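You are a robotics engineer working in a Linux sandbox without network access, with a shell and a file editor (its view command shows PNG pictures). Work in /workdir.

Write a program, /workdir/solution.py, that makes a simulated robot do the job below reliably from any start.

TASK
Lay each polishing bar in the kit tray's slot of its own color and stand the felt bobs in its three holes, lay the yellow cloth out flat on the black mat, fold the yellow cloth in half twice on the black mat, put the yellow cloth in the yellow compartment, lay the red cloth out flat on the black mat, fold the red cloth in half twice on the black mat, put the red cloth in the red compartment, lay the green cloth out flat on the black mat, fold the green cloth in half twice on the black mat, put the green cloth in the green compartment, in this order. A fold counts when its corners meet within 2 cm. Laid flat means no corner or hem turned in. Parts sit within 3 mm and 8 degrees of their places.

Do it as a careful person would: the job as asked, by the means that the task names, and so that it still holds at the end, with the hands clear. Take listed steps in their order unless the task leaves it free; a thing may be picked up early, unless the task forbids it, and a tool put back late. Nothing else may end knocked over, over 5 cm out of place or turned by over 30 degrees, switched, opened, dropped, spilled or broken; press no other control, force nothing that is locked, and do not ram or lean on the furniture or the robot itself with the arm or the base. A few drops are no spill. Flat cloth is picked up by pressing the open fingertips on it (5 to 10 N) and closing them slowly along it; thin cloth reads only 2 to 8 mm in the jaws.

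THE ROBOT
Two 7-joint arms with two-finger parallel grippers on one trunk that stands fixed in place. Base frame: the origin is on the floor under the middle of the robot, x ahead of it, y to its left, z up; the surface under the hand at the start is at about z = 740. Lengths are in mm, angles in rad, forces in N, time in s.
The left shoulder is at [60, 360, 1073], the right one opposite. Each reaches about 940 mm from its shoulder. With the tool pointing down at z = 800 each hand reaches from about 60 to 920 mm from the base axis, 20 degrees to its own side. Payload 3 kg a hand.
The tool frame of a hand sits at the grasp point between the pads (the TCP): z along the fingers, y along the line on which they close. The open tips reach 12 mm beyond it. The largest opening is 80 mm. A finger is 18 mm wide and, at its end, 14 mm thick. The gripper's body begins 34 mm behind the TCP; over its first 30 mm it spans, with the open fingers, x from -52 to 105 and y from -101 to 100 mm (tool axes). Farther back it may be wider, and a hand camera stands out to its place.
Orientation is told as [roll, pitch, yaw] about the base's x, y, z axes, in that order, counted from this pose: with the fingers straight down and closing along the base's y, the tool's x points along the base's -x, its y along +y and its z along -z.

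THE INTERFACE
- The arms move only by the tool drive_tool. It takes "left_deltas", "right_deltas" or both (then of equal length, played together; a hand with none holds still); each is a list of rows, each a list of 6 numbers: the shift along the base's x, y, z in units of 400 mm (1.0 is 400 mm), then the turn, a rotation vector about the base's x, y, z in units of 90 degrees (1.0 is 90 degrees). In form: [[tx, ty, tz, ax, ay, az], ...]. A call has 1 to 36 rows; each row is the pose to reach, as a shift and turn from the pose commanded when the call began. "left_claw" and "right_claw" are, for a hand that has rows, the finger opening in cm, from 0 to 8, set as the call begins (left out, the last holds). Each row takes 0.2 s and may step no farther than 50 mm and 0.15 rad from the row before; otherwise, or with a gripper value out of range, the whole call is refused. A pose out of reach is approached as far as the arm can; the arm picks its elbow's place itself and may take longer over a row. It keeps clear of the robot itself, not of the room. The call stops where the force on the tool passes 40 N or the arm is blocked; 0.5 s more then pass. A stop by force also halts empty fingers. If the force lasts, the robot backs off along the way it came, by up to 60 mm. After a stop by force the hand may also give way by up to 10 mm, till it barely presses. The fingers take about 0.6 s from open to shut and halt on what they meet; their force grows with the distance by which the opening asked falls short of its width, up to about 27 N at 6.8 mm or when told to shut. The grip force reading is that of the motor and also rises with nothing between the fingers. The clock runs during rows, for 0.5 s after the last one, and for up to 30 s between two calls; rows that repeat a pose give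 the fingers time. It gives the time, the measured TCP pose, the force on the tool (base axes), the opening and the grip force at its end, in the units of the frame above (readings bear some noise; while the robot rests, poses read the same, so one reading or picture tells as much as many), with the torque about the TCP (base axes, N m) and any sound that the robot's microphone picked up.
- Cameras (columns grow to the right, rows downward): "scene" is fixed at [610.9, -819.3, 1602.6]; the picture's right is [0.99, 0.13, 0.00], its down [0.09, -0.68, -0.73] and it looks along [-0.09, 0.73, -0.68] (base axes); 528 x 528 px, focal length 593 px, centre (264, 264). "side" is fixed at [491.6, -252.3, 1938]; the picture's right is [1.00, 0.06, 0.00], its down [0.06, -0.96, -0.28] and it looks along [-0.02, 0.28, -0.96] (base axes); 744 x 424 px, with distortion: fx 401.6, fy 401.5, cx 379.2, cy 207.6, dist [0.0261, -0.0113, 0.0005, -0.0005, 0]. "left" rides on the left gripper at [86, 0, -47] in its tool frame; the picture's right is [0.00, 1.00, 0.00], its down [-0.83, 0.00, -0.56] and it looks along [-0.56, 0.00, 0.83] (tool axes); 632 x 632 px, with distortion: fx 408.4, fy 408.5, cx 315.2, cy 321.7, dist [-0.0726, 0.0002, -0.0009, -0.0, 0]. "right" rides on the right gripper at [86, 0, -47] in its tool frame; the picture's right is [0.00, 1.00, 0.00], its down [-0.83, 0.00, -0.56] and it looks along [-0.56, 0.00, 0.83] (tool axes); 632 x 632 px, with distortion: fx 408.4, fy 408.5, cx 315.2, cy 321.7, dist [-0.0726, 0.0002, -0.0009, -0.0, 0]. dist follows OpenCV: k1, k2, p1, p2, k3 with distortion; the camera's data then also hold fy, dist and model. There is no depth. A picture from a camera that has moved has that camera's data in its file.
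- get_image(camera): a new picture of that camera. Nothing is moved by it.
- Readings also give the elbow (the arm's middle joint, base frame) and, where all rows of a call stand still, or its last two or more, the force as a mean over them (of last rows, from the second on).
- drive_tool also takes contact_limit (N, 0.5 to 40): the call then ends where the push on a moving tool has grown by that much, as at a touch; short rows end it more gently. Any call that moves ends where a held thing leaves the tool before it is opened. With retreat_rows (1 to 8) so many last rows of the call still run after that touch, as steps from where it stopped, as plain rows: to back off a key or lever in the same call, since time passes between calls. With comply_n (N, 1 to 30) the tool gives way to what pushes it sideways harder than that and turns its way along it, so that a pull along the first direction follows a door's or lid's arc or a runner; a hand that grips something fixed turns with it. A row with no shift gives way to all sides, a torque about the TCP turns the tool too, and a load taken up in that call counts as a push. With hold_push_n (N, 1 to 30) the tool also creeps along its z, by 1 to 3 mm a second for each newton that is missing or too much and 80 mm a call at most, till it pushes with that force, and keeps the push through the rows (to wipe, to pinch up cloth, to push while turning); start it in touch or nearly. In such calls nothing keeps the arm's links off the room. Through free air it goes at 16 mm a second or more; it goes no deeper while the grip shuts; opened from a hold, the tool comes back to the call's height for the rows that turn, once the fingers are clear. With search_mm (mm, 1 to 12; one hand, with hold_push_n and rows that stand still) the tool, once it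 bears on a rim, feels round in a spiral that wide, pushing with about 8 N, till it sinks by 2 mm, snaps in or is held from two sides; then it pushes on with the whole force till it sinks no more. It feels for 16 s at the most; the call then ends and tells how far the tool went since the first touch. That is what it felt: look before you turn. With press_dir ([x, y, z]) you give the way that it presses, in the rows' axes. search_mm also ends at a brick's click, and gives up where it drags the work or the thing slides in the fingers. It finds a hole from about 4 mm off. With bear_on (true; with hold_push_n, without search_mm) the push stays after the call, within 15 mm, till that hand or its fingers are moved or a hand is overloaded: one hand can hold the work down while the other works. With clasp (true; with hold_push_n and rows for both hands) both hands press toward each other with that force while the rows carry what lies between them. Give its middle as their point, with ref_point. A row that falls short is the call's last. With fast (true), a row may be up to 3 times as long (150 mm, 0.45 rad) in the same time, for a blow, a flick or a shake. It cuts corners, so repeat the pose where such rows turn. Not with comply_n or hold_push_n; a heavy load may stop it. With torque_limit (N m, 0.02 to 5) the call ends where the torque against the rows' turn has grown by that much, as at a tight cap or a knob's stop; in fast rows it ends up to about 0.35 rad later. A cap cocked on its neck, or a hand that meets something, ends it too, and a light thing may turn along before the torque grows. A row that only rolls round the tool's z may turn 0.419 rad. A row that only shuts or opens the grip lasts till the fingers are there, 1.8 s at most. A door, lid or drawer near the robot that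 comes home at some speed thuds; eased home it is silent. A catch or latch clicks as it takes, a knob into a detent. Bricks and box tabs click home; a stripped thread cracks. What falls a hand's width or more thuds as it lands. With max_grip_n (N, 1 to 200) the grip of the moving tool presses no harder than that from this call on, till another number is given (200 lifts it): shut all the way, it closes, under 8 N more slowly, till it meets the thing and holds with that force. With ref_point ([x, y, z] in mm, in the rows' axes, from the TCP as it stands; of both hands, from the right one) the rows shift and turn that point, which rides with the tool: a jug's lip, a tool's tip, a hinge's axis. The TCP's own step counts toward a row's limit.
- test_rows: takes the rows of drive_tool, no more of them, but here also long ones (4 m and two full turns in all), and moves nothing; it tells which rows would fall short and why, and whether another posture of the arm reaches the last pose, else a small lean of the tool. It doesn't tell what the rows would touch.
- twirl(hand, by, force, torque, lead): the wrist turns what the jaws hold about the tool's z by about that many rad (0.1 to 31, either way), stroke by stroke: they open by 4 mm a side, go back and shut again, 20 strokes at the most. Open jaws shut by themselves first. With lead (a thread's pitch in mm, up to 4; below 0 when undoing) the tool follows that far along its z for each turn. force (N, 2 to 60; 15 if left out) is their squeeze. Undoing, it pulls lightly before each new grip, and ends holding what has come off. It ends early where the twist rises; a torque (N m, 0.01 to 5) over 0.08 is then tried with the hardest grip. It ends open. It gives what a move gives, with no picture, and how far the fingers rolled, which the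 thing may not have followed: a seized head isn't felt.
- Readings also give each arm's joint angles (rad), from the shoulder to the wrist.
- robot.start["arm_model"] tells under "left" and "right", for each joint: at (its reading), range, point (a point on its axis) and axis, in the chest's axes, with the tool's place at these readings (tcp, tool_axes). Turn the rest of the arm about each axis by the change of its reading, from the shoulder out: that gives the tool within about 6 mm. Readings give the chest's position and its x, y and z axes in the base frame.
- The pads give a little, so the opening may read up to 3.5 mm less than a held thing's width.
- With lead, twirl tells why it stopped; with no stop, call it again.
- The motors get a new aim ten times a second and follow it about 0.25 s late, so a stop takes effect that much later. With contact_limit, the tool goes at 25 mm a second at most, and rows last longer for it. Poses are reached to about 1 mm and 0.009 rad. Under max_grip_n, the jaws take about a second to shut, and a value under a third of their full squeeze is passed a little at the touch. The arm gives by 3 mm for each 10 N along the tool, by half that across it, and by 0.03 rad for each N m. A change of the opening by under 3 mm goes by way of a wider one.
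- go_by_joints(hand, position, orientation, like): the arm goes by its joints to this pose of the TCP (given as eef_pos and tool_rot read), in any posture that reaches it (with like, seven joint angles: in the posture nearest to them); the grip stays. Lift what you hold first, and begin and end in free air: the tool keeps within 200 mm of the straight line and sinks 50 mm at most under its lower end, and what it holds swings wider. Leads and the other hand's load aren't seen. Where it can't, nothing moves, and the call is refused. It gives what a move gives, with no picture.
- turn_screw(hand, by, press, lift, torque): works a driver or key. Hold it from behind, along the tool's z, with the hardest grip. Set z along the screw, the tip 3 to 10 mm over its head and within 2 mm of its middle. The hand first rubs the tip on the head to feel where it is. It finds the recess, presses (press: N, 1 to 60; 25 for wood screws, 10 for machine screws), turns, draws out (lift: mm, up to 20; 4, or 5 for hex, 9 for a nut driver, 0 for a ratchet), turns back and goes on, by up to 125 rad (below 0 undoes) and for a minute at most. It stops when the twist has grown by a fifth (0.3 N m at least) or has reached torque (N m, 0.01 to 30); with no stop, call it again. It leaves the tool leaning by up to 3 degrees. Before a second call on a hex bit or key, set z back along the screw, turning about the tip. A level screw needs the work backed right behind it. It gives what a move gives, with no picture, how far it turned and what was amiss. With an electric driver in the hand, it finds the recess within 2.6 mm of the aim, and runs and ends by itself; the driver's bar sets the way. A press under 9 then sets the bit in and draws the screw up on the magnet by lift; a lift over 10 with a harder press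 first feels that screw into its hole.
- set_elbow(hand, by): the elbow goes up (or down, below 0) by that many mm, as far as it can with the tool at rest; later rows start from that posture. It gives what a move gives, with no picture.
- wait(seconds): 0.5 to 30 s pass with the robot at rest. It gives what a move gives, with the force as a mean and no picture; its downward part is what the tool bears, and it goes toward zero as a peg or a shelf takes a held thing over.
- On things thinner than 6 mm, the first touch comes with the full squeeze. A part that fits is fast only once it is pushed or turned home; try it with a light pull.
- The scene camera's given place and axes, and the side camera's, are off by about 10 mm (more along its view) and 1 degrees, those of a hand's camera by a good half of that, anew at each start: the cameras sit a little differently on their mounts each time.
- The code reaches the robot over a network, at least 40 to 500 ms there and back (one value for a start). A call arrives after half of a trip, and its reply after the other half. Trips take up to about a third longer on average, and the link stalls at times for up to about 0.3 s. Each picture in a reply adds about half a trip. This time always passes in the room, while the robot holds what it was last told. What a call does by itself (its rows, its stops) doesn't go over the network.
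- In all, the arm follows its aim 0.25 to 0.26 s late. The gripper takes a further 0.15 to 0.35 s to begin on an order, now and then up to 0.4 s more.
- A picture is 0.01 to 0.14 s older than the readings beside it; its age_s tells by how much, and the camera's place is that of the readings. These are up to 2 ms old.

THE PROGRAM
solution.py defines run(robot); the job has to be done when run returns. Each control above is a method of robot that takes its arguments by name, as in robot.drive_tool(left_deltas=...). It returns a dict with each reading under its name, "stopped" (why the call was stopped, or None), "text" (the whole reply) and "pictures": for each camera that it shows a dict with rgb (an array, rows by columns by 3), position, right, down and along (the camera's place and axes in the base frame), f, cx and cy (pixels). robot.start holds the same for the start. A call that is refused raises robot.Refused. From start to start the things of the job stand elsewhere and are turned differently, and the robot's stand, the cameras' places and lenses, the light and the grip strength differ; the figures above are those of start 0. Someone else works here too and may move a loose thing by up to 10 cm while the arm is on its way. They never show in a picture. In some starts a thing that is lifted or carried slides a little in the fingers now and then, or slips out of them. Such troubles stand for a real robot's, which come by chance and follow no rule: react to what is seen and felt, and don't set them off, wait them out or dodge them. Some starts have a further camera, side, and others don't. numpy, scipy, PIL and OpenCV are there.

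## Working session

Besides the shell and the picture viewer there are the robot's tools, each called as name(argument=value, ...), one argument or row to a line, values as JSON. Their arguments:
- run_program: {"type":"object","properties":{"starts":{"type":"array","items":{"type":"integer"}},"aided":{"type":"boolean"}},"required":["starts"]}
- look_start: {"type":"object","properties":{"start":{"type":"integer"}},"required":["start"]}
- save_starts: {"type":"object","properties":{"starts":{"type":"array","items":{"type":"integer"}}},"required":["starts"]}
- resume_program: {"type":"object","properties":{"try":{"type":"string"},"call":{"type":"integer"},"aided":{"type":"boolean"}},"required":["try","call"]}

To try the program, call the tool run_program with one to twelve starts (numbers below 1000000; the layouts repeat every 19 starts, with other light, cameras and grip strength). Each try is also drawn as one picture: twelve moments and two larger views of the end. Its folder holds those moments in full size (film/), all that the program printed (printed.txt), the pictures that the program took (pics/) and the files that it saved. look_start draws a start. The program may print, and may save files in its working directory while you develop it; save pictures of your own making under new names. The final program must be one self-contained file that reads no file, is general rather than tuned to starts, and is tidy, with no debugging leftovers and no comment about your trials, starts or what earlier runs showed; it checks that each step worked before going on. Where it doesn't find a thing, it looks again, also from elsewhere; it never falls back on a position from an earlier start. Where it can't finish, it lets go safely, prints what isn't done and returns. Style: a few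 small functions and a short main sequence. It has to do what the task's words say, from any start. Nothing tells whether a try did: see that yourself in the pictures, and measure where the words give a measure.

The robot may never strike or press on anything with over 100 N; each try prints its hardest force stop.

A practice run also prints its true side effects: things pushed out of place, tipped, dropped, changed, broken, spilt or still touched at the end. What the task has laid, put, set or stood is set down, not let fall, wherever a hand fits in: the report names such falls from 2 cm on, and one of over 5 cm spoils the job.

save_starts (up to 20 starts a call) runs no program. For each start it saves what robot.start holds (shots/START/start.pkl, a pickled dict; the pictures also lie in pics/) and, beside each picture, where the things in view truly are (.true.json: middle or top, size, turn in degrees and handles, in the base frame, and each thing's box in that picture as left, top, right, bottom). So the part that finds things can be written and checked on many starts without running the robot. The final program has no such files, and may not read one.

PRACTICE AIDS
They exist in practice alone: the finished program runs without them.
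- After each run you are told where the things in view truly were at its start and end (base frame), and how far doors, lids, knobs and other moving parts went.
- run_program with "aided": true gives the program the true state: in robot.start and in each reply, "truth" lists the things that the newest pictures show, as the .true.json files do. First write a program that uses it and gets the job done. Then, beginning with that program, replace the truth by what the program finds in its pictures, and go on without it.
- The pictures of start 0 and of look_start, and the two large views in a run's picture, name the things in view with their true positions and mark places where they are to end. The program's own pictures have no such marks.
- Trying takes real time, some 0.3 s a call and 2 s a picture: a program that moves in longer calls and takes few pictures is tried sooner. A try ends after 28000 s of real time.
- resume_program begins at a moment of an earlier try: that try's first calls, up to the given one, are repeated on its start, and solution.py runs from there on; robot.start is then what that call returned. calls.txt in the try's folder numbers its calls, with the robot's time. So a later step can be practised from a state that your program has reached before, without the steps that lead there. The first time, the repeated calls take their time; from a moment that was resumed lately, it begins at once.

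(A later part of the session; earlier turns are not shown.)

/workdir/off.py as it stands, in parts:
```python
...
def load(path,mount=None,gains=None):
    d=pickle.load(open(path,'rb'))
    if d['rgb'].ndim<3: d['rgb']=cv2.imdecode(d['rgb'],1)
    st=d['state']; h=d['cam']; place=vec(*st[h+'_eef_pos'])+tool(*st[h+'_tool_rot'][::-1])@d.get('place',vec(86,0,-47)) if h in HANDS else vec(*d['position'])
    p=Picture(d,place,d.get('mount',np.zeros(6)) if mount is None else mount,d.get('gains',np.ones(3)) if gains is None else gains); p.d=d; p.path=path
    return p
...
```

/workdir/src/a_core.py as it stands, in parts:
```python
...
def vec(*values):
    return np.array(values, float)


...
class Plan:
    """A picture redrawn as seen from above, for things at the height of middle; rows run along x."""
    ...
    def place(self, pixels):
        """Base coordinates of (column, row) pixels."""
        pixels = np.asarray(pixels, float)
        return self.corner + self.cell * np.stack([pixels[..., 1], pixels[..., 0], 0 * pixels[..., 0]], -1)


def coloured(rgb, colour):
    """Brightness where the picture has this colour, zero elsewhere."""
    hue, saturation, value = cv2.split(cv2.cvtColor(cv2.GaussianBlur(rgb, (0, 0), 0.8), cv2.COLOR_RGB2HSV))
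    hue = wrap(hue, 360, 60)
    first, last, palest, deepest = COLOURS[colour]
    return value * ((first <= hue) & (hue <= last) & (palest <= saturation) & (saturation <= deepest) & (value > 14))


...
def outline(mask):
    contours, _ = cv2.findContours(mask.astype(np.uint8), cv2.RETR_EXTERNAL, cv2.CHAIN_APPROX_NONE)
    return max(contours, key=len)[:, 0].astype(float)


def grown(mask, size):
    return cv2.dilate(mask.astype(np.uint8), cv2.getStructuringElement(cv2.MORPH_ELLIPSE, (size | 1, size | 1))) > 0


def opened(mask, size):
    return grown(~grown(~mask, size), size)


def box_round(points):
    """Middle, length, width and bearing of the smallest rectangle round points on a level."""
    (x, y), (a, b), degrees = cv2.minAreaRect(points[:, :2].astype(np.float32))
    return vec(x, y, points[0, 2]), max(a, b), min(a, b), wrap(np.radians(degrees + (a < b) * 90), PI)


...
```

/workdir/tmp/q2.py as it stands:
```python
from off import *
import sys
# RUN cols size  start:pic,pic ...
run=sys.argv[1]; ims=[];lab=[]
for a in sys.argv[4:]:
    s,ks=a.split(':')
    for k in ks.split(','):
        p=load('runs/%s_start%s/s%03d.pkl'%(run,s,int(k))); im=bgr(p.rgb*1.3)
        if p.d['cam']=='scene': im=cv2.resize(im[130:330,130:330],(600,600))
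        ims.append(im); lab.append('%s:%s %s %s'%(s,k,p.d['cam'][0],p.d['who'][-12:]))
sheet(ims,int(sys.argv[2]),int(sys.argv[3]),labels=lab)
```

```bash
cd /workdir && ./py tmp/q2.py 020 3 520 3:37,38,52 4:33 30:39,45; sed -n '136,147p' runs/020_start3/log.txt | cut -c1-220; sed -n '111,121p' runs/020_start4/log.txt | cut -c1-220;  sed -n '160,170p' runs/020_start3/log.txt | cut -c1-220; sed -n '171,178p' runs/020_start3/log.txt | cut -c1-420
```

```text
t193 stand_bob/transfer/pick_up n1 r[726.8,-129.5,786.8] F[0,1,-1] w26.2 g0 
t194 stand_bob/transfer/pick_up n1 r[727.7,-129.1,787.2] F[0,-1,-1] w17.0 g45 
t196 stand_bob/transfer/lift n4 r[728.4,-130.8,857.2] F[1,0,0] w17.0 g44 
t198 stand_bob/transfer n10 r[587.2,-121.5,856.6] F[0,0,0] w17.0 g44 
  pic 35 right stand_bob/transfer
t200 stand_bob/transfer n3 r[658.8,-175.7,852.9] F[1,-1,1] w0.0 g34 
t201 stand_bob/transfer/lower_into n4 r[658.2,-175.1,853.9] F[0,2,0] w0.0 g34 stopped in row 1 (right hand): the held thing left the tool; the commanded pose is now the measured 
t202 stand_bob/transfer/release n1 r[659.0,-175.2,852.8] F[0,0,0] w26.8 g0 
t204 stand_bob/transfer/release/lift n4 r[658.2,-175.4,922.4] F[0,1,-1] w26.8 g0 
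  pic 36 right stand_bob/transfer/peek
RESULT [658.2,-175.4,922.4] fe[724,-212,749]/-6/90 fe[747,-164,772]/-59/0 fe[768,-198,772]/-59/0
TROUBLE stand_bob 0 stopped in row 1 (right hand): the held thing left the tool; the commanded pose is now the measured one
  SEEN a felt bob [760.8,-127.5,797.1] [760.4,-127.6,798.1] [760.0,-127.2,798.1] 0.17
t148 stand_bob/transfer/pick_up/travel n10 r[746.6,-202.9,817.3] F[1,0,-1] w26.5 g0 
t149 stand_bob/transfer/pick_up n1 r[747.9,-207.0,789.6] F[0,0,0] w26.5 g0 
t150 stand_bob/transfer/pick_up n1 r[747.7,-207.1,789.1] F[0,0,0] w17.2 g21 
t152 stand_bob/transfer/lift n4 r[747.6,-208.2,859.6] F[0,0,0] w0.0 g14 
t152 stand_bob/transfer n11 r[748.0,-208.2,859.7] F[0,1,2] w0.0 g15 stopped in row 1 (right hand): the held thing left the tool; the commanded pose is now the measured 
t154 stand_bob/transfer/release n1 r[748.0,-207.7,859.8] F[0,0,0] w26.9 g0 
t155 stand_bob/transfer/release/lift n4 r[747.9,-208.3,930.2] F[0,0,0] w26.9 g0 
  pic 31 right stand_bob/transfer/peek
RESULT [747.9,-208.3,930.2] fe[762,-127,772]/-100/0 fe[755,-165,772]/-100/6 fe[692,-202,749]/-6/90
TROUBLE stand_bob 0 stopped in row 1 (right hand): the held thing left the tool; the commanded pose is now the measured one
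  SEEN a felt bob [747.7,-163.4,794.3] [746.4,-163.6,797.8] [745.4,-162.2,797.8] 0.46
t222 stand_bob/transfer/pick_up/travel n9 r[746.3,-164.6,813.4] F[0,0,0] w26.0 g0 
t224 stand_bob/transfer/pick_up n1 r[749.2,-162.9,788.0] F[0,0,-1] w26.0 g0 
t226 stand_bob/transfer/pick_up n1 r[749.1,-163.2,787.6] F[0,0,1] w17.1 g44 
t227 stand_bob/transfer/lift n4 r[747.8,-161.5,855.6] F[-1,0,0] w16.3 g44 
t230 stand_bob/transfer n10 r[586.6,-123.4,857.9] F[0,0,-1] w16.3 g44 
  pic 40 right stand_bob/transfer
t232 stand_bob/transfer n3 r[659.6,-175.7,854.6] F[-1,0,2] w16.3 g44 
t233 stand_bob/transfer/lower_into n4 r[658.9,-175.5,824.9] F[0,0,1] w16.3 g44 
  pic 41 right stand_bob/transfer/lower_into/peek
HELD [658.9,-175.5,824.9] fe[724,-212,749]/-6/90 fe[658,-175,788]/-52/1 fe[768,-198,772]/-59/0
t235 stand_bob/transfer/lower_into n8 r[659.6,-175.3,816.6] F[0,0,0] w16.3 g44 stopped in row 4 (right hand): the force on the tool changed by as much as was asked; the commanded 
  sunk [-0.5,0.4,2.6]
t252 stand_bob/transfer/lower_into n2 r[660.3,-175.2,814.1] F[0,1,8] w16.3 g44 T[3,8]  the right tool went since the first touch: [0.3, -0.2, -2.3]
  searched 4 [-1.2,0.3,5.1]
t253 stand_bob/transfer/lower_into n1 r[660.4,-176.1,820.1] F[1,2,-1] w16.3 g43 
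t254 stand_bob/transfer/lower_into n3 r[658.8,-174.9,826.2] F[0,0,0] w16.3 g44 
  pic 42 right stand_bob/transfer/lower_into/peek
HELD [658.8,-174.9,826.2] fe[724,-212,749]/-6/90 fe[658,-175,792]/-51/1 fe[768,-198,772]/-59/0
```

View /workdir/tmp/m.png

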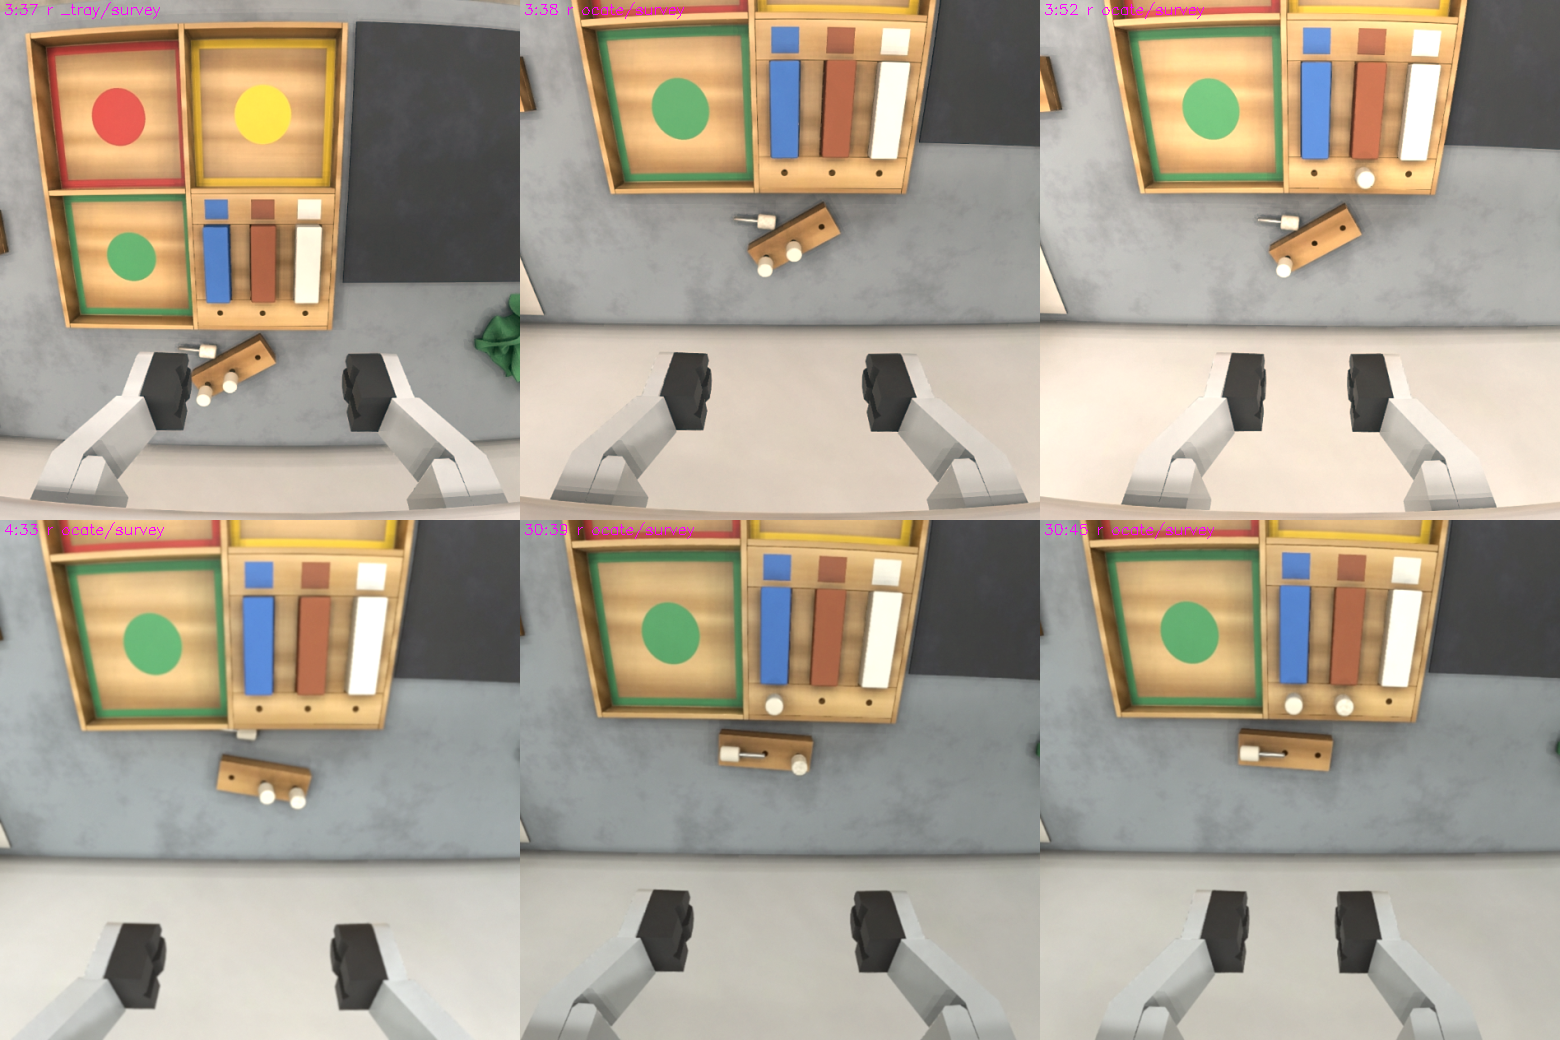

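```bash
cd /workdir && ls runs | sed 's/_start.*//' | uniq -c | tr '\n' ' '; echo; for r in 011 012 013 014 015 016 017 018 020; do echo "run $r: bar picks $(cat runs/${r}_*/log.txt 2>/dev/null | grep -c -E 'pick_up n1 l.*w2[5-8].* g[1-9][0-9]') bob picks $(cat runs/${r}_*/log.txt 2>/dev/null| grep -c -E 'pick_up n1 r.*w1[5-8].* g[1-9][0-9]')"; grep -H -E "left the tool" runs/${r}_*/log.txt 2>/dev/null | grep -E "bar|bob" | grep -v TROUBLE | cut -c1-150; done; grep -h -E "stand_bob/transfer/(pick_up|lift)|stand_bob/transfer n" runs/020_*/log.txt | awk '{print $2,$6,$7}' | grep -v travel | grep -v "w2[0-9]" | sort | uniq -c | sort -k2,2 -k3,3 | head -70; cat runs/020_start3/printed.txt | head -20; ls runs/020_start3 | grep -v pkl
```

```text
      1 002       1 003       1 004       4 005       9 006       6 007       1 008      12 009      12 010      12 011       4 012      12 013      12 014       2 015      12 016      12 017      12 018      12 019      12 020 
run 011: bar picks 0 bob picks 0
run 012: bar picks 0 bob picks 0
run 013: bar picks 0 bob picks 0
run 014: bar picks 0 bob picks 0
run 015: bar picks 0 bob picks 0
run 016: bar picks 0 bob picks 0
run 017: bar picks 0 bob picks 0
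run 018: bar picks 0 bob picks 0
run 020: bar picks 38 bob picks 39
runs/020_start20/log.txt:t103 lay_bar/transfer n10 l[685.9,-3.5,811.7] F[0,0,-1] w0.0 g28 stopped in row 2 (left hand): the held thing left the tool; 
runs/020_start3/log.txt:t58 lay_bar/transfer n13 l[693.2,131.7,809.8] F[0,-1,0] w0.2 g34 stopped in row 2 (left hand): the held thing left the tool; t
runs/020_start3/log.txt:t201 stand_bob/transfer/lower_into n4 r[658.2,-175.1,853.9] F[0,2,0] w0.0 g34 stopped in row 1 (right hand): the held thing le
runs/020_start30/log.txt:t215 stand_bob/transfer n10 r[721.1,-186.0,858.3] F[0,1,0] w0.0 g24 stopped in row 1 (right hand): the held thing left the to
runs/020_start4/log.txt:t152 stand_bob/transfer n11 r[748.0,-208.2,859.7] F[0,1,2] w0.0 g15 stopped in row 1 (right hand): the held thing left the too
      1 stand_bob/transfer w0.0 g15
      1 stand_bob/transfer w0.0 g24
      1 stand_bob/transfer w0.0 g34
      1 stand_bob/transfer w16.1 g44
      2 stand_bob/transfer w16.3 g44
      1 stand_bob/transfer w16.8 g35
      4 stand_bob/transfer w16.8 g36
      1 stand_bob/transfer w16.9 g23
      4 stand_bob/transfer w16.9 g31
      2 stand_bob/transfer w17.0 g21
      2 stand_bob/transfer w17.0 g31
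      2 stand_bob/transfer w17.0 g36
      3 stand_bob/transfer w17.0 g44
      2 stand_bob/transfer w17.1 g21
      2 stand_bob/transfer w17.1 g27
      2 stand_bob/transfer w17.1 g31
      2 stand_bob/transfer w17.1 g44
      3 stand_bob/transfer w17.1 g23
      4 stand_bob/transfer w17.1 g36
      1 stand_bob/transfer w17.2 g31
      1 stand_bob/transfer w17.2 g32
      1 stand_bob/transfer w17.2 g33
      2 stand_bob/transfer w17.2 g27
      5 stand_bob/transfer w17.2 g36
      7 stand_bob/transfer w17.2 g23
      1 stand_bob/transfer w17.3 g44
      2 stand_bob/transfer w17.3 g21
      2 stand_bob/transfer w17.3 g33
      2 stand_bob/transfer w17.3 g36
      3 stand_bob/transfer w17.3 g23
      5 stand_bob/transfer w17.3 g43
      6 stand_bob/transfer w17.3 g25
      1 stand_bob/transfer w17.5 g23
      1 stand_bob/transfer w17.5 g27
      1 stand_bob/transfer w17.5 g28
      1 stand_bob/transfer w17.6 g23
      1 stand_bob/transfer/lift w0.0 g14
      1 stand_bob/transfer/lift w0.0 g25
      1 stand_bob/transfer/lift w16.3 g44
      1 stand_bob/transfer/lift w16.8 g35
      1 stand_bob/transfer/lift w16.8 g36
      2 stand_bob/transfer/lift w16.9 g31
      1 stand_bob/transfer/lift w17.0 g21
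      1 stand_bob/transfer/lift w17.0 g31
      1 stand_bob/transfer/lift w17.0 g36
      2 stand_bob/transfer/lift w17.0 g44
      1 stand_bob/transfer/lift w17.1 g21
      1 stand_bob/transfer/lift w17.1 g23
      1 stand_bob/transfer/lift w17.1 g27
      1 stand_bob/transfer/lift w17.1 g31
      1 stand_bob/transfer/lift w17.1 g35
      1 stand_bob/transfer/lift w17.1 g36
      1 stand_bob/transfer/lift w17.1 g44
      1 stand_bob/transfer/lift w17.2 g23
      1 stand_bob/transfer/lift w17.2 g27
      1 stand_bob/transfer/lift w17.2 g33
      1 stand_bob/transfer/lift w17.2 g35
      2 stand_bob/transfer/lift w17.2 g36
      1 stand_bob/transfer/lift w17.3 g21
      1 stand_bob/transfer/lift w17.3 g33
      1 stand_bob/transfer/lift w17.3 g43
      3 stand_bob/transfer/lift w17.3 g25
      4 stand_bob/transfer/lift w17.3 g23
      1 stand_bob/transfer/lift w17.4 g43
      1 stand_bob/transfer/lift w17.4 g44
      1 stand_bob/transfer/lift w17.5 g27
      1 stand_bob/transfer/lift w17.6 g23
      1 stand_bob/transfer/pick_up w16.8 g36
      1 stand_bob/transfer/pick_up w16.9 g31
      1 stand_bob/transfer/pick_up w16.9 g32
lay_bar (blue): stopped in row 2 (left hand): the held thing left the tool; the commanded pose is now the measured one
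stand_bob (0): stopped in row 1 (right hand): the held thing left the tool; the commanded pose is now the measured one
stand_bob (0): the part does not go in
pack_cloth (yellow): the second fold is not neat
pack_cloth (yellow): the first fold is not neat
pack_cloth (yellow): the first fold is not neat
calls.txt
film
film.png
log.txt
pics
printed.txt
solution.py
```

```bash
cd /workdir && for f in runs/020_start*/log.txt; do s=${f#runs/020_start}; s=${s%/log.txt}; awk -v s=$s '/^VARIANT/{v=$2" "$3} /pic .*fold_once\/view_mat/{p=$2; w=1} /pic .*fold_again\/view_mat/{p=$2; w=2} /QUAD/&&w{print s,v,"fold"w,"pic",p,$0; w=0}' $f; done; grep -H -E "UNDER|REFINE|VARIANT|DELTA|WIDTH" runs/019_*/log.txt | sed 's/runs.019_//; s/.log.txt//' | awk -F: '{a[$1]=a[$1]" | "$2} END{for(k in a)print k,a[k]}'
```

```text
0 yellow -1 fold1 pic 82    QUAD [128.2,252.2,119.6,253.9] diag 284.10 279.29 stray 17.97
0 yellow -1 fold1 pic 96    QUAD [126.8,249.3,119.8,243.8] diag 275.56 275.77 stray 4.71
0 yellow -1 fold2 pic 98    QUAD [193.0,188.7,114.1,118.0] diag 162.30 255.65 stray 65.11
15 yellow -1 fold1 pic 75    QUAD [116.4,247.8,120.8,246.7] diag 269.58 278.79 stray 9.53
17 yellow 1 fold1 pic 62    QUAD [123.0,245.1,123.0,246.6] diag 274.28 275.55 stray 4.61
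17 yellow 1 fold2 pic 64    QUAD [170.6,184.6,105.7,107.8] diag 156.68 231.82 stray 51.14
17 yellow 1 fold1 pic 97    QUAD [124.0,251.1,119.3,242.8] diag 272.54 277.95 stray 7.57
17 yellow 1 fold2 pic 99    QUAD [75.0,170.8,119.7,183.3] diag 189.62 211.52 stray 19.07
20 yellow -1 fold1 pic 74    QUAD [122.5,247.8,125.8,239.0] diag 273.15 273.34 stray 11.40
20 yellow -1 fold2 pic 76    QUAD [125.7,144.8,128.7,118.2] diag 173.77 190.76 stray 14.55
20 red -1 fold1 pic 96    QUAD [121.2,251.3,127.6,247.7] diag 279.16 278.36 stray 4.99
20 red -1 fold1 pic 110    QUAD [124.1,246.5,118.4,245.4] diag 269.88 278.43 stray 8.38
20 red -1 fold2 pic 112    QUAD [24.3,224.7,198.7,202.7] diag 227.35 220.66 stray 52.62
20 red -1 fold1 pic 127    QUAD [112.5,247.6,105.6,259.5] diag 273.46 278.31 stray 9.38
3 yellow -1 fold1 pic 70    QUAD [124.3,247.3,122.7,239.7] diag 276.01 270.01 stray 6.36
3 yellow -1 fold2 pic 72    QUAD [123.3,162.3,123.8,122.9] diag 169.38 204.12 stray 20.29
3 yellow -1 fold1 pic 87    QUAD [116.4,244.8,111.0,244.7] diag 271.34 268.33 stray 13.12
3 yellow -1 fold1 pic 101    QUAD [124.0,247.7,111.8,260.8] diag 278.72 281.48 stray 21.46
30 yellow 1 fold1 pic 67    QUAD [123.4,251.5,112.3,245.8] diag 273.61 276.54 stray 9.89
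4 yellow -1 fold1 pic 92    QUAD [123.3,248.4,123.3,246.4] diag 279.09 273.72 stray 5.99
4 yellow -1 fold2 pic 94    QUAD [192.7,200.0,101.9,120.1] diag 155.79 259.52 stray 77.84
5 yellow 1 fold1 pic 67    QUAD [122.4,247.6,122.3,249.6] diag 275.84 278.35 stray 5.05
5 yellow 1 fold2 pic 69    QUAD [156.5,170.6,111.9,121.4] diag 165.05 223.93 stray 31.66
6 yellow -1 fold1 pic 73    QUAD [123.7,249.2,119.3,246.0] diag 275.69 275.89 stray 4.76
6 yellow -1 fold2 pic 75    QUAD [118.2,141.5,153.7,121.8] diag 189.19 187.12 stray 25.75
8 yellow 1 fold1 pic 67    QUAD [125.6,250.4,122.2,247.4] diag 273.52 282.45 stray 10.44
8 yellow 1 fold2 pic 69    QUAD [117.1,143.1,133.0,237.5] diag 245.80 191.75 stray 60.88
start0  | VARIANT 10 4 | DELTA 4 | WIDTH 115.41 | REFINE -0.74 | REFINE -0.64 | UNDER 0.53
start17  | VARIANT 10 6
start1  | VARIANT 4 4 | DELTA 4
start2  | VARIANT 10 6 | DELTA 8 | WIDTH 121.54 | REFINE 0.00 | REFINE -0.96 | UNDER 0.00
start3  | VARIANT 10 4 | DELTA 8 | WIDTH 121.50 | REFINE 0.02 | REFINE 0.10 | UNDER 0.00
start4  | VARIANT 4 4 | DELTA 4 | WIDTH 124.00 | REFINE 0.23 | REFINE 0.12 | UNDER 0.00
start5  | VARIANT 10 6 | DELTA 4 | WIDTH 120.89 | REFINE -1.02 | REFINE -3.59 | UNDER 0.00
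start6  | VARIANT 10 4 | DELTA 8 | WIDTH 120.92 | REFINE 0.71 | REFINE -0.73 | UNDER 0.00
start10  | VARIANT 4 4 | DELTA 8
start8  | VARIANT 10 6 | DELTA 4 | WIDTH 121.83 | REFINE 0.70 | REFINE 0.00 | UNDER 0.00
start9  | VARIANT 10 4
```

```bash
cd /workdir && sed -n '131,139p;149,158p' runs/020_start4/log.txt | cut -c1-200; cat > tmp/f1.py <<'E'
import sys; sys.path.insert(0,'/workdir')
from off import *
for run,ks in (('020_start3',(37,38,39,52,53)),('020_start4',(32,33,34)),('020_start30',(38,39,40,45,46,47,48))):
    for k in ks:
        p=load(f'runs/{run}/s{k:03d}.pkl')
        print(run,k,[(np.round(t['centre']).astype(int).tolist(),t.get('tilt')) for t in p.d['truth'] if 'bob' in t['name']])
        for z in (756,784):
            plan=Plan(p,vec(720,-150,z),250,0.8)
            light=coloured(plan.rgb,'white'); peaks=cv2.GaussianBlur(light,(0,0),2.5/plan.cell); o=[]
            for _ in range(25):
                spot=np.unravel_index(peaks.argmax(),peaks.shape)
                if peaks[spot]<45: break
                r=[]
                for share in (.88,.8,.7):
                    labels=cv2.connectedComponents(opened(light>share*peaks[spot],5).astype(np.uint8))[1]
                    face=(labels==labels[spot])&(labels>0)
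                    if face.any():
                        m,l,s,y=box_round(plan.place(outline(face)))
                        if l<40 and l>12: r.append('%s %.0fx%.0f f%.2f y%.0f'%(np.round(m[:2]).astype(int).tolist(),l,s,face.sum()*.64/l/max(s,.1),np.degrees(y)))
                    if share==.8: f8=face
                if r: o.append(('%d '%_)+' | '.join(r))
                f8[spot]=True; peaks[grown(f8,15)]=0
            if z==756:
                for x in o: print('    ',x)
E
./py tmp/f1.py
```

```text
t169 stand_bob/locate/survey/find n4 r[647.6,-47.6,1073.1] F[1,-1,0] w50.0 g0 
  pic 34 right stand_bob/locate/survey/find
  SEEN a felt bob [760.8,-127.1,797.3] [760.4,-127.2,798.1] [760.2,-126.9,798.1] 0.10
  SEEN a felt bob [754.2,-162.4,797.1] [753.6,-162.4,798.1] [753.6,-162.0,798.1] 0.00
t172 stand_bob/transfer/pick_up/travel n9 r[757.0,-161.7,821.0] F[0,-1,1] w26.2 g0 
t174 stand_bob/transfer/pick_up n1 r[755.6,-161.5,810.2] F[1,1,1] w26.2 g0 stopped in row 1 (right hand): the force on the tool changed by as much as was asked; the commanded 
t175 stand_bob/transfer/pick_up/release n1 r[755.8,-161.5,810.3] F[0,0,0] w26.9 g0 
t176 stand_bob/transfer/pick_up/release/lift n4 r[755.2,-162.8,879.0] F[0,0,-1] w26.9 g0 
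TROUBLE stand_bob 0 the fingers missed the part
  pic 36 right stand_bob/locate/survey
t190 stand_bob/locate/survey/find n4 r[650.5,-48.9,1075.4] F[-1,0,1] w50.0 g0 
  pic 37 right stand_bob/locate/survey/find
  SEEN a felt bob [754.8,-162.8,796.1] [753.6,-162.8,798.1] [753.6,-162.0,798.1] 0.00
  SEEN a felt bob [761.3,-127.3,796.3] [760.3,-127.6,798.1] [760.0,-126.8,798.1] 0.11
t193 stand_bob/transfer/pick_up/travel n9 r[753.5,-161.7,821.7] F[0,0,0] w25.7 g0 
t195 stand_bob/transfer/pick_up n1 r[753.8,-162.2,810.1] F[0,0,1] w25.7 g0 stopped in row 1 (right hand): the force on the tool changed by as much as was asked; the commanded 
t196 stand_bob/transfer/pick_up/release n1 r[753.8,-162.2,809.9] F[-1,-1,2] w26.8 g0 
t197 stand_bob/transfer/pick_up/release/lift n4 r[754.7,-162.3,877.4] F[0,0,-1] w26.8 g0 
TROUBLE stand_bob 1 the fingers missed the part
020_start3 37 [([724, -212, 749], 90), ([747, -164, 772], 0), ([768, -198, 772], 0)]
     0 [799, -207] 18x17 f0.87 y0 | [799, -207] 19x18 f0.86 y0 | [799, -207] 20x20 f0.83 y56
     1 [723, -197] 19x11 f0.91 y86 | [724, -198] 20x12 f0.91 y86 | [724, -198] 21x13 f0.88 y85
     2 [776, -168] 18x16 f0.87 y0 | [776, -168] 20x16 f0.87 y0 | [776, -168] 21x17 f0.84 y0
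     4 [534, -68] 25x21 f1.04 y-90 | [534, -68] 25x22 f1.04 y-90 | [534, -68] 25x22 f1.04 y-90
020_start3 38 [([724, -212, 749], 90), ([747, -164, 772], 0), ([768, -198, 772], 0)]
     1 [791, -201] 18x18 f0.85 y-90 | [791, -201] 19x18 f0.88 y0 | [791, -201] 21x19 f0.83 y0
     2 [531, -65] 25x21 f1.01 y-90 | [531, -65] 25x22 f1.06 y-90 | [531, -65] 25x22 f1.06 y-90
     3 [768, -162] 18x16 f0.85 y27 | [768, -162] 18x17 f0.87 y0 | [768, -162] 19x18 f0.83 y0
     4 [724, -198] 20x10 f0.90 y83 | [725, -198] 21x11 f0.90 y85 | [725, -198] 23x12 f0.88 y85
020_start3 39 [([724, -212, 749], 90), ([747, -164, 772], 0), ([768, -198, 772], 0)]
     0 [790, -215] 18x17 f0.89 y0 | [790, -215] 20x18 f0.85 y-27 | [790, -215] 20x19 f0.84 y-45
     2 [723, -197] 19x12 f0.89 y-90 | [724, -197] 19x13 f0.92 y-90 | [724, -197] 20x14 f0.91 y-90
     3 [766, -176] 17x16 f0.87 y0 | [767, -176] 17x16 f0.87 y-45 | [767, -176] 17x16 f0.87 y-45
     4 [530, -70] 26x22 f1.00 y-90 | [530, -70] 26x22 f1.06 y-90 | [530, -70] 26x22 f1.06 y-90
     8 [719, -220] 16x4 f0.95 y-90
020_start3 52 [([724, -212, 749], 90), ([656, -117, 780], 0), ([768, -202, 772], 4)]
     1 [529, -59] 25x21 f1.05 y-90 | [530, -59] 25x22 f1.05 y-90 | [530, -59] 25x22 f1.05 y-90
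     2 [790, -206] 18x16 f0.90 y0 | [790, -206] 19x18 f0.84 y0 | [790, -206] 20x18 f0.83 y0
     3 [668, -108] 18x17 f0.85 y0 | [668, -108] 18x17 f0.86 y45 | [668, -109] 19x17 f0.85 y45
     4 [724, -197] 20x10 f0.89 y83 | [725, -197] 21x11 f0.91 y84 | [725, -198] 22x11 f0.91 y-90
     7 [720, -220] 16x4 f0.97 y85
020_start3 53 [([724, -212, 749], 90), ([656, -117, 780], 0), ([768, -202, 772], 4)]
     0 [790, -221] 18x17 f0.85 y0 | [790, -222] 19x18 f0.86 y0 | [790, -221] 21x19 f0.83 y-27
     2 [530, -65] 26x22 f1.01 y-90 | [530, -65] 26x22 f1.04 y-90 | [530, -65] 26x22 f1.04 y-90
     3 [723, -198] 19x12 f0.88 y-90 | [724, -198] 19x13 f0.91 y-90 | [724, -198] 20x14 f0.90 y-90
     4 [668, -126] 18x17 f0.86 y-27 | [668, -126] 18x17 f0.86 y-45 | [668, -126] 18x17 f0.88 y-45
     6 [956, 90] 26x19 f0.90 y0
     8 [725, -207] 38x15 f0.59 y-90
020_start4 32 [([762, -127, 772], 0), ([755, -165, 772], 6), ([692, -202, 749], 90)]
     0 [787, -168] 18x16 f0.92 y0 | [786, -168] 20x18 f0.90 y0 | [781, -168] 34x19 f0.79 y0
     1 [794, -128] 17x17 f0.90 y-90 | [794, -128] 19x18 f0.88 y0 | [788, -128] 34x20 f0.77 y0
     3 [533, -68] 27x21 f1.02 y-90 | [534, -68] 27x22 f1.03 y-90 | [534, -68] 27x23 f1.00 y-90
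     6 [696, -186] 21x7 f1.02 y-90 | [696, -187] 22x8 f0.99 y-90 | [697, -187] 23x9 f0.97 y-90
     8 [788, -128] 34x21 f0.81 y0
020_start4 33 [([762, -127, 772], 0), ([755, -165, 772], 6), ([692, -202, 749], 90)]
     0 [530, -65] 27x22 f0.99 y-90 | [530, -65] 27x22 f1.05 y-90 | [530, -65] 27x23 f1.05 y-90
     2 [786, -122] 17x16 f0.93 y0 | [785, -122] 19x18 f0.90 y0 | [782, -122] 30x19 f0.82 y0
     3 [778, -161] 18x17 f0.86 y0 | [778, -162] 20x19 f0.84 y-45 | [774, -162] 30x19 f0.84 y0
     5 [695, -188] 20x10 f1.02 y-90 | [695, -188] 22x10 f0.97 y-90 | [696, -187] 22x11 f0.97 y-90
020_start4 34 [([762, -127, 772], 0), ([755, -165, 772], 6), ([692, -202, 749], 90)]
     0 [778, -177] 18x17 f0.85 y0 | [778, -177] 20x19 f0.83 y-27 | [775, -175] 30x20 f0.75 y-34
     2 [530, -71] 27x22 f0.98 y-90 | [530, -71] 27x22 f1.04 y-90 | [530, -71] 27x23 f1.04 y-90
     3 [786, -137] 17x17 f0.91 y-90 | [785, -137] 20x19 f0.83 y-27 | [783, -135] 29x20 f0.77 y-35
     4 [694, -187] 21x10 f0.94 y-90 | [695, -187] 21x11 f0.98 y-90 | [695, -187] 23x12 f0.94 y-90
020_start30 38 [([726, -146, 772], 0), ([721, -212, 771], 90), ([655, -175, 780], 0)]
     0 [732, -233] 21x16 f0.98 y85 | [731, -233] 22x18 f0.96 y-90 | [731, -233] 24x19 f0.96 y-90
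     1 [753, -149] 18x17 f0.89 y0 | [753, -149] 19x18 f0.88 y0 | [753, -149] 22x19 f0.85 y0
     2 [678, -182] 18x18 f0.86 y0 | [678, -182] 19x19 f0.86 y-90 | [678, -182] 22x19 f0.87 y0
     4 [533, -67] 26x22 f1.02 y-90 | [533, -67] 26x22 f1.04 y-90 | [533, -67] 26x22 f1.05 y-90
     9 [675, -182] 29x20 f0.84 y0 | [675, -182] 30x19 f0.83 y-7
020_start30 39 [([726, -146, 772], 0), ([721, -212, 771], 90), ([655, -175, 780], 0)]
     1 [529, -64] 27x22 f0.96 y-90 | [529, -64] 27x22 f1.01 y-90 | [529, -64] 27x22 f1.03 y-90
     2 [668, -175] 18x18 f0.86 y-90 | [667, -175] 19x18 f0.88 y-90 | [667, -175] 21x19 f0.85 y0
     3 [727, -230] 21x15 f1.02 y-90 | [727, -230] 22x18 f0.98 y86 | [727, -229] 24x18 f0.94 y-90
     4 [745, -142] 18x18 f0.84 y0 | [744, -143] 21x18 f0.84 y0 | [744, -143] 22x18 f0.88 y0
020_start30 40 [([726, -146, 772], 0), ([721, -212, 771], 90), ([655, -175, 780], 0)]
     1 [728, -238] 22x15 f0.92 y82 | [727, -238] 23x18 f0.92 y84 | [727, -237] 25x18 f0.92 y-90
     2 [529, -70] 27x22 f0.99 y-90 | [529, -70] 27x22 f1.02 y-90 | [529, -70] 27x22 f1.04 y-90
     3 [667, -194] 18x18 f0.86 y0 | [667, -194] 20x19 f0.84 y-27 | [667, -193] 22x19 f0.83 y-45
     4 [745, -158] 18x18 f0.87 y-90 | [745, -158] 20x18 f0.89 y-45 | [742, -157] 27x19 f0.76 y-16
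     9 [665, -191] 28x19 f0.80 y-45 | [665, -191] 28x19 f0.80 y-45 | [665, -191] 28x19 f0.80 y-45
020_start30 45 [([656, -123, 780], 0), ([721, -212, 771], 90), ([655, -175, 780], 0)]
     1 [529, -64] 27x22 f0.95 y-90 | [529, -64] 27x22 f1.03 y-90 | [530, -64] 27x23 f1.00 y-90
     2 [668, -175] 18x18 f0.87 y0 | [668, -175] 19x19 f0.85 y0 | [667, -175] 20x19 f0.88 y0
     3 [668, -116] 18x18 f0.88 y0 | [668, -116] 19x18 f0.87 y0 | [668, -117] 21x20 f0.83 y45
     4 [727, -230] 21x15 f1.00 y-90 | [727, -230] 22x18 f0.96 y86 | [727, -229] 24x18 f0.95 y-90
020_start30 46 [([656, -123, 780], 0), ([721, -212, 771], 90), ([655, -175, 780], 0)]
     1 [727, -236] 22x15 f0.95 y-90 | [727, -237] 23x18 f0.93 y86 | [727, -236] 25x18 f0.94 y-90
     2 [529, -70] 26x22 f1.01 y-90 | [529, -70] 26x22 f1.05 y-90 | [530, -70] 26x23 f1.03 y-90
     3 [668, -193] 18x18 f0.87 y0 | [668, -193] 19x19 f0.87 y0 | [667, -192] 21x19 f0.83 y-45
     4 [668, -135] 18x18 f0.87 y-90 | [669, -134] 19x18 f0.89 y-90 | [668, -134] 20x20 f0.86 y-90
     6 [965, 90] 19x8 f1.11 y-90
     9 [666, -190] 27x19 f0.77 y-61 | [666, -190] 27x19 f0.77 y-61 | [666, -190] 27x19 f0.77 y-61
020_start30 47 [([656, -123, 780], 0), ([721, -212, 771], 90), ([655, -175, 780], 0)]
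     1 [728, -230] 20x16 f0.98 y87 | [728, -230] 22x18 f0.96 y-90 | [728, -230] 24x18 f0.95 y-90
     2 [532, -66] 26x21 f1.03 y-90 | [532, -66] 26x22 f1.01 y-90 | [532, -66] 26x22 f1.02 y-90
     3 [671, -176] 17x17 f0.90 y-90 | [670, -176] 18x18 f0.85 y-90 | [670, -176] 19x18 f0.89 y0
     4 [672, -118] 18x18 f0.89 y0 | [672, -119] 19x18 f0.85 y0 | [670, -119] 22x18 f0.82 y0
     12 [668, -176] 24x18 f0.87 y0 | [668, -176] 24x18 f0.87 y0 | [668, -176] 24x18 f0.87 y0
020_start30 48 [([656, -123, 780], 0), ([721, -212, 771], 90), ([655, -175, 780], 0)]
     1 [728, -235] 21x15 f0.94 y82 | [728, -235] 23x17 f0.94 y84 | [727, -235] 24x18 f0.96 y86
     2 [531, -70] 27x22 f0.99 y88 | [531, -70] 26x23 f1.00 y-90 | [531, -70] 26x23 f1.02 y-90
     3 [670, -190] 18x17 f0.90 y-90 | [670, -189] 19x18 f0.84 y-90 | [669, -189] 20x19 f0.85 y-27
     4 [671, -132] 18x17 f0.90 y-90 | [671, -132] 18x18 f0.86 y0 | [670, -132] 20x18 f0.87 y0
     9 [667, -187] 26x19 f0.80 y-51 | [667, -187] 26x19 f0.80 y-51 | [667, -187] 26x19 f0.80 y-51
```

```bash
cd /workdir && mkdir -p old/v20 && cp src/*.py old/v20/ && python3 - <<'E'
import json,glob
for s in range(19):
    fs=glob.glob(f'shots/{s}/pics/*scene*.true.json')+glob.glob(f'shots/{s}/*scene*.true.json')
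    if not fs: print(s,'none'); continue
    T=json.load(open(fs[0])); T=T if isinstance(T,list) else T.get('things',T)
    print(s,[(t['name'][:12],[int(x) for x in (t.get('centre') or t.get('top') or [0,0])[:2]]) for t in T if 'bob' in t['name'] or 'mat' in t['name']][:5])
E
cat tmp/mock.py tmp/mock_shapes.py
```

```text
0 [('felt bob', [728, -94]), ('felt bob', [747, -129]), ('felt bob', [766, -165]), ('black mat', [480, 130])]
1 [('felt bob', [761, -102]), ('felt bob', [741, -137]), ('felt bob', [721, -172]), ('black mat', [480, 130])]
2 [('felt bob', [797, 0]), ('felt bob', [813, -37]), ('felt bob', [830, -73]), ('black mat', [480, 130])]
3 [('felt bob', [727, -130]), ('felt bob', [748, -164]), ('felt bob', [768, -198]), ('black mat', [480, 130])]
4 [('felt bob', [762, -127]), ('felt bob', [755, -167]), ('felt bob', [748, -206]), ('black mat', [480, 130])]
5 [('felt bob', [762, -82]), ('felt bob', [781, -117]), ('felt bob', [800, -152]), ('black mat', [480, 130])]
6 [('felt bob', [798, -35]), ('felt bob', [790, -74]), ('felt bob', [782, -113]), ('black mat', [480, 130])]
7 [('felt bob', [746, -133]), ('felt bob', [749, -173]), ('felt bob', [753, -212]), ('black mat', [480, 130])]
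8 [('felt bob', [761, -61]), ('felt bob', [757, -101]), ('felt bob', [753, -141]), ('black mat', [480, 130])]
9 [('felt bob', [776, -63]), ('felt bob', [756, -98]), ('felt bob', [736, -133]), ('black mat', [480, 130])]
10 [('felt bob', [737, -75]), ('felt bob', [729, -114]), ('felt bob', [720, -153]), ('black mat', [480, 130])]
11 [('felt bob', [727, -145]), ('felt bob', [724, -184]), ('felt bob', [721, -224]), ('black mat', [480, 130])]
12 [('felt bob', [799, -73]), ('felt bob', [790, -112]), ('felt bob', [782, -151]), ('black mat', [480, 130])]
13 [('felt bob', [749, -66]), ('felt bob', [747, -106]), ('felt bob', [745, -146]), ('black mat', [480, 130])]
14 [('felt bob', [775, -22]), ('felt bob', [776, -62]), ('felt bob', [777, -102]), ('black mat', [480, 130])]
15 [('felt bob', [712, -91]), ('felt bob', [700, -129]), ('felt bob', [688, -167]), ('black mat', [430, 180])]
16 [('felt bob', [784, -5]), ('felt bob', [786, -45]), ('felt bob', [789, -85]), ('black mat', [480, 130])]
17 [('felt bob', [811, -42]), ('felt bob', [800, -81]), ('felt bob', [789, -119]), ('black mat', [530, 180])]
18 [('felt bob', [761, -108]), ('felt bob', [772, -146]), ('felt bob', [783, -185]), ('black mat', [480, 130])]
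import pickle,sys,os
src=open('/workdir/solution.py').read(); os.makedirs('/tmp/mock',exist_ok=True); os.chdir('/tmp/mock'); open('log.txt','w')
exec(compile(src,'solution.py','exec'))
import glob
class Mock:
    class Refused(Exception): pass
    def __init__(s):
        s.start=pickle.load(open(sorted(glob.glob('/workdir/shots/0/start.pkl'))[0],'rb')); s.st={k:v for k,v in s.start.items() if k!='pictures'}; s.st['text']=''; s.st['stopped']=None; s.w=2.0
    def drive_tool(s,**kw):
        st=dict(s.st)
        for h in HANDS:
            if h+'_deltas' in kw:
                R=np.array(kw[h+'_deltas'])*np.repeat([400,PI/2],3); assert 1<=len(R)<=36; P=np.vstack([np.zeros(6),R])
                assert np.linalg.norm(np.diff(P[:,:3],axis=0),axis=1).max()<=50, 'long'
                r=Rotation.from_rotvec(P[:,3:]); assert (r[1:]*r[:-1].inv()).magnitude().max()<=.15,'turn'
                st[h+'_eef_pos']=(vec(*st[h+'_eef_pos'])+R[-1,:3]).tolist()
                ax=spin(R[-1,3:])@tool(*st[h+'_tool_rot'][::-1]); st[h+'_tool_rot']=Rotation.from_matrix(ax@np.diag([-1.,1,-1])).as_euler('xyz').tolist()
                if h+'_claw' in kw: assert 0<=kw[h+'_claw']<=8; st[h+'_width']=max(round(kw[h+'_claw']*10,1),s.w); n=len(R)
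                n=len(R); h0=h
        st['stopped']='touch' if 'contact_limit' in kw else None
        if kw.get('contact_limit')==3 and s.w>10: st[h0+'_eef_pos'][2]+=6
        st['t']+=n*.2+.8; st['text']=' '.join('%s%s'%(h[0],np.round(st[h+'_tool_rot'],2).tolist()) for h in HANDS if h+'_deltas' in kw).replace(', ',','); s.st=st; return st
    def go_by_joints(s,hand,position,orientation,like): s.st=dict(s.st); s.st[hand+'_joint angles']=like; return s.st
    def test_rows(s,**k): return {'text':'fine'}
    def __getattr__(s,k): return lambda **kw:1/0
    def wait(s,seconds): return s.st
    def get_image(s,camera): return {'pictures':s.start['pictures']}
def rect(mid,yaw,L,W,near,reach,cell):
    class P: pass
    pl=Plan.__new__(Plan); pl.corner=near-vec(reach,reach,0); pl.cell=cell; st=np.arange(0,2*reach,cell)
    pl.points=pl.corner+np.stack(np.meshgrid(st,st,[0.],indexing='ij'),-1)[:,:,0]; q=(pl.points-mid)@spin(UP*yaw)
    pl.rgb=np.zeros(pl.points.shape,np.float32)+100; pl.seen=np.ones(q.shape[:2],bool)
    return Cloth(pl,(np.abs(q[...,0])<L/2)&(np.abs(q[...,1])<W/2))
MAT0=vec(480,130,742.4); SH=[(0.,243,243)]
calibrate=lambda rig:MAT0.copy()
def see_cloth(p,c,near): return rect(MAT0,*SH[0],near,320,1.)
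def see_tray(p,near): return Tray({c:vec(530,-122+52*i,774) for c,i in zip(BAR_COLOURS,(-1,0,1))})
def locate(rig,kind,colour,near,levels,wanted,what): survey(rig,kind.hand,near,lambda p,t:1,''); rig.robot._r.w=kind.width-1.5; return [(near+vec(10,10,0),.1)]
def lowest_tip(rig,h,c): return rig.tcp(h)-vec(0,0,310)
def wrapf(name,shape):
    f=globals()[name]
    def g(*a,**k):
        r=f(*a,**k); SH[0]=shape; return r
    globals()[name]=g
exec(open('/workdir/tmp/mock_shapes.py').read())
run(Mock())
def shape_in(name,shape,w=2.):
    f=globals()[name]
    def g(rig,*a,**k):
        rig.robot._r.w=w; L=globals()['let_go']
        def lg(*a,**k): L(*a,**k); SH[0]=shape()
        globals()['let_go']=lg
        try: return f(rig,*a,**k)
        finally: globals()['let_go']=L
    g.__name__=name; globals()[name]=g
shape_in('lay_flat',lambda:(0.1,243,243)); shape_in('fold_once',lambda:(FOLD_YAW,126,243)); shape_in('fold_again',lambda:(0,123,126)); shape_in('put_away',lambda:(0,123,126),6.)
coloured=lambda rgb,c:np.ones(rgb.shape[:2])
which=lambda r:1
```

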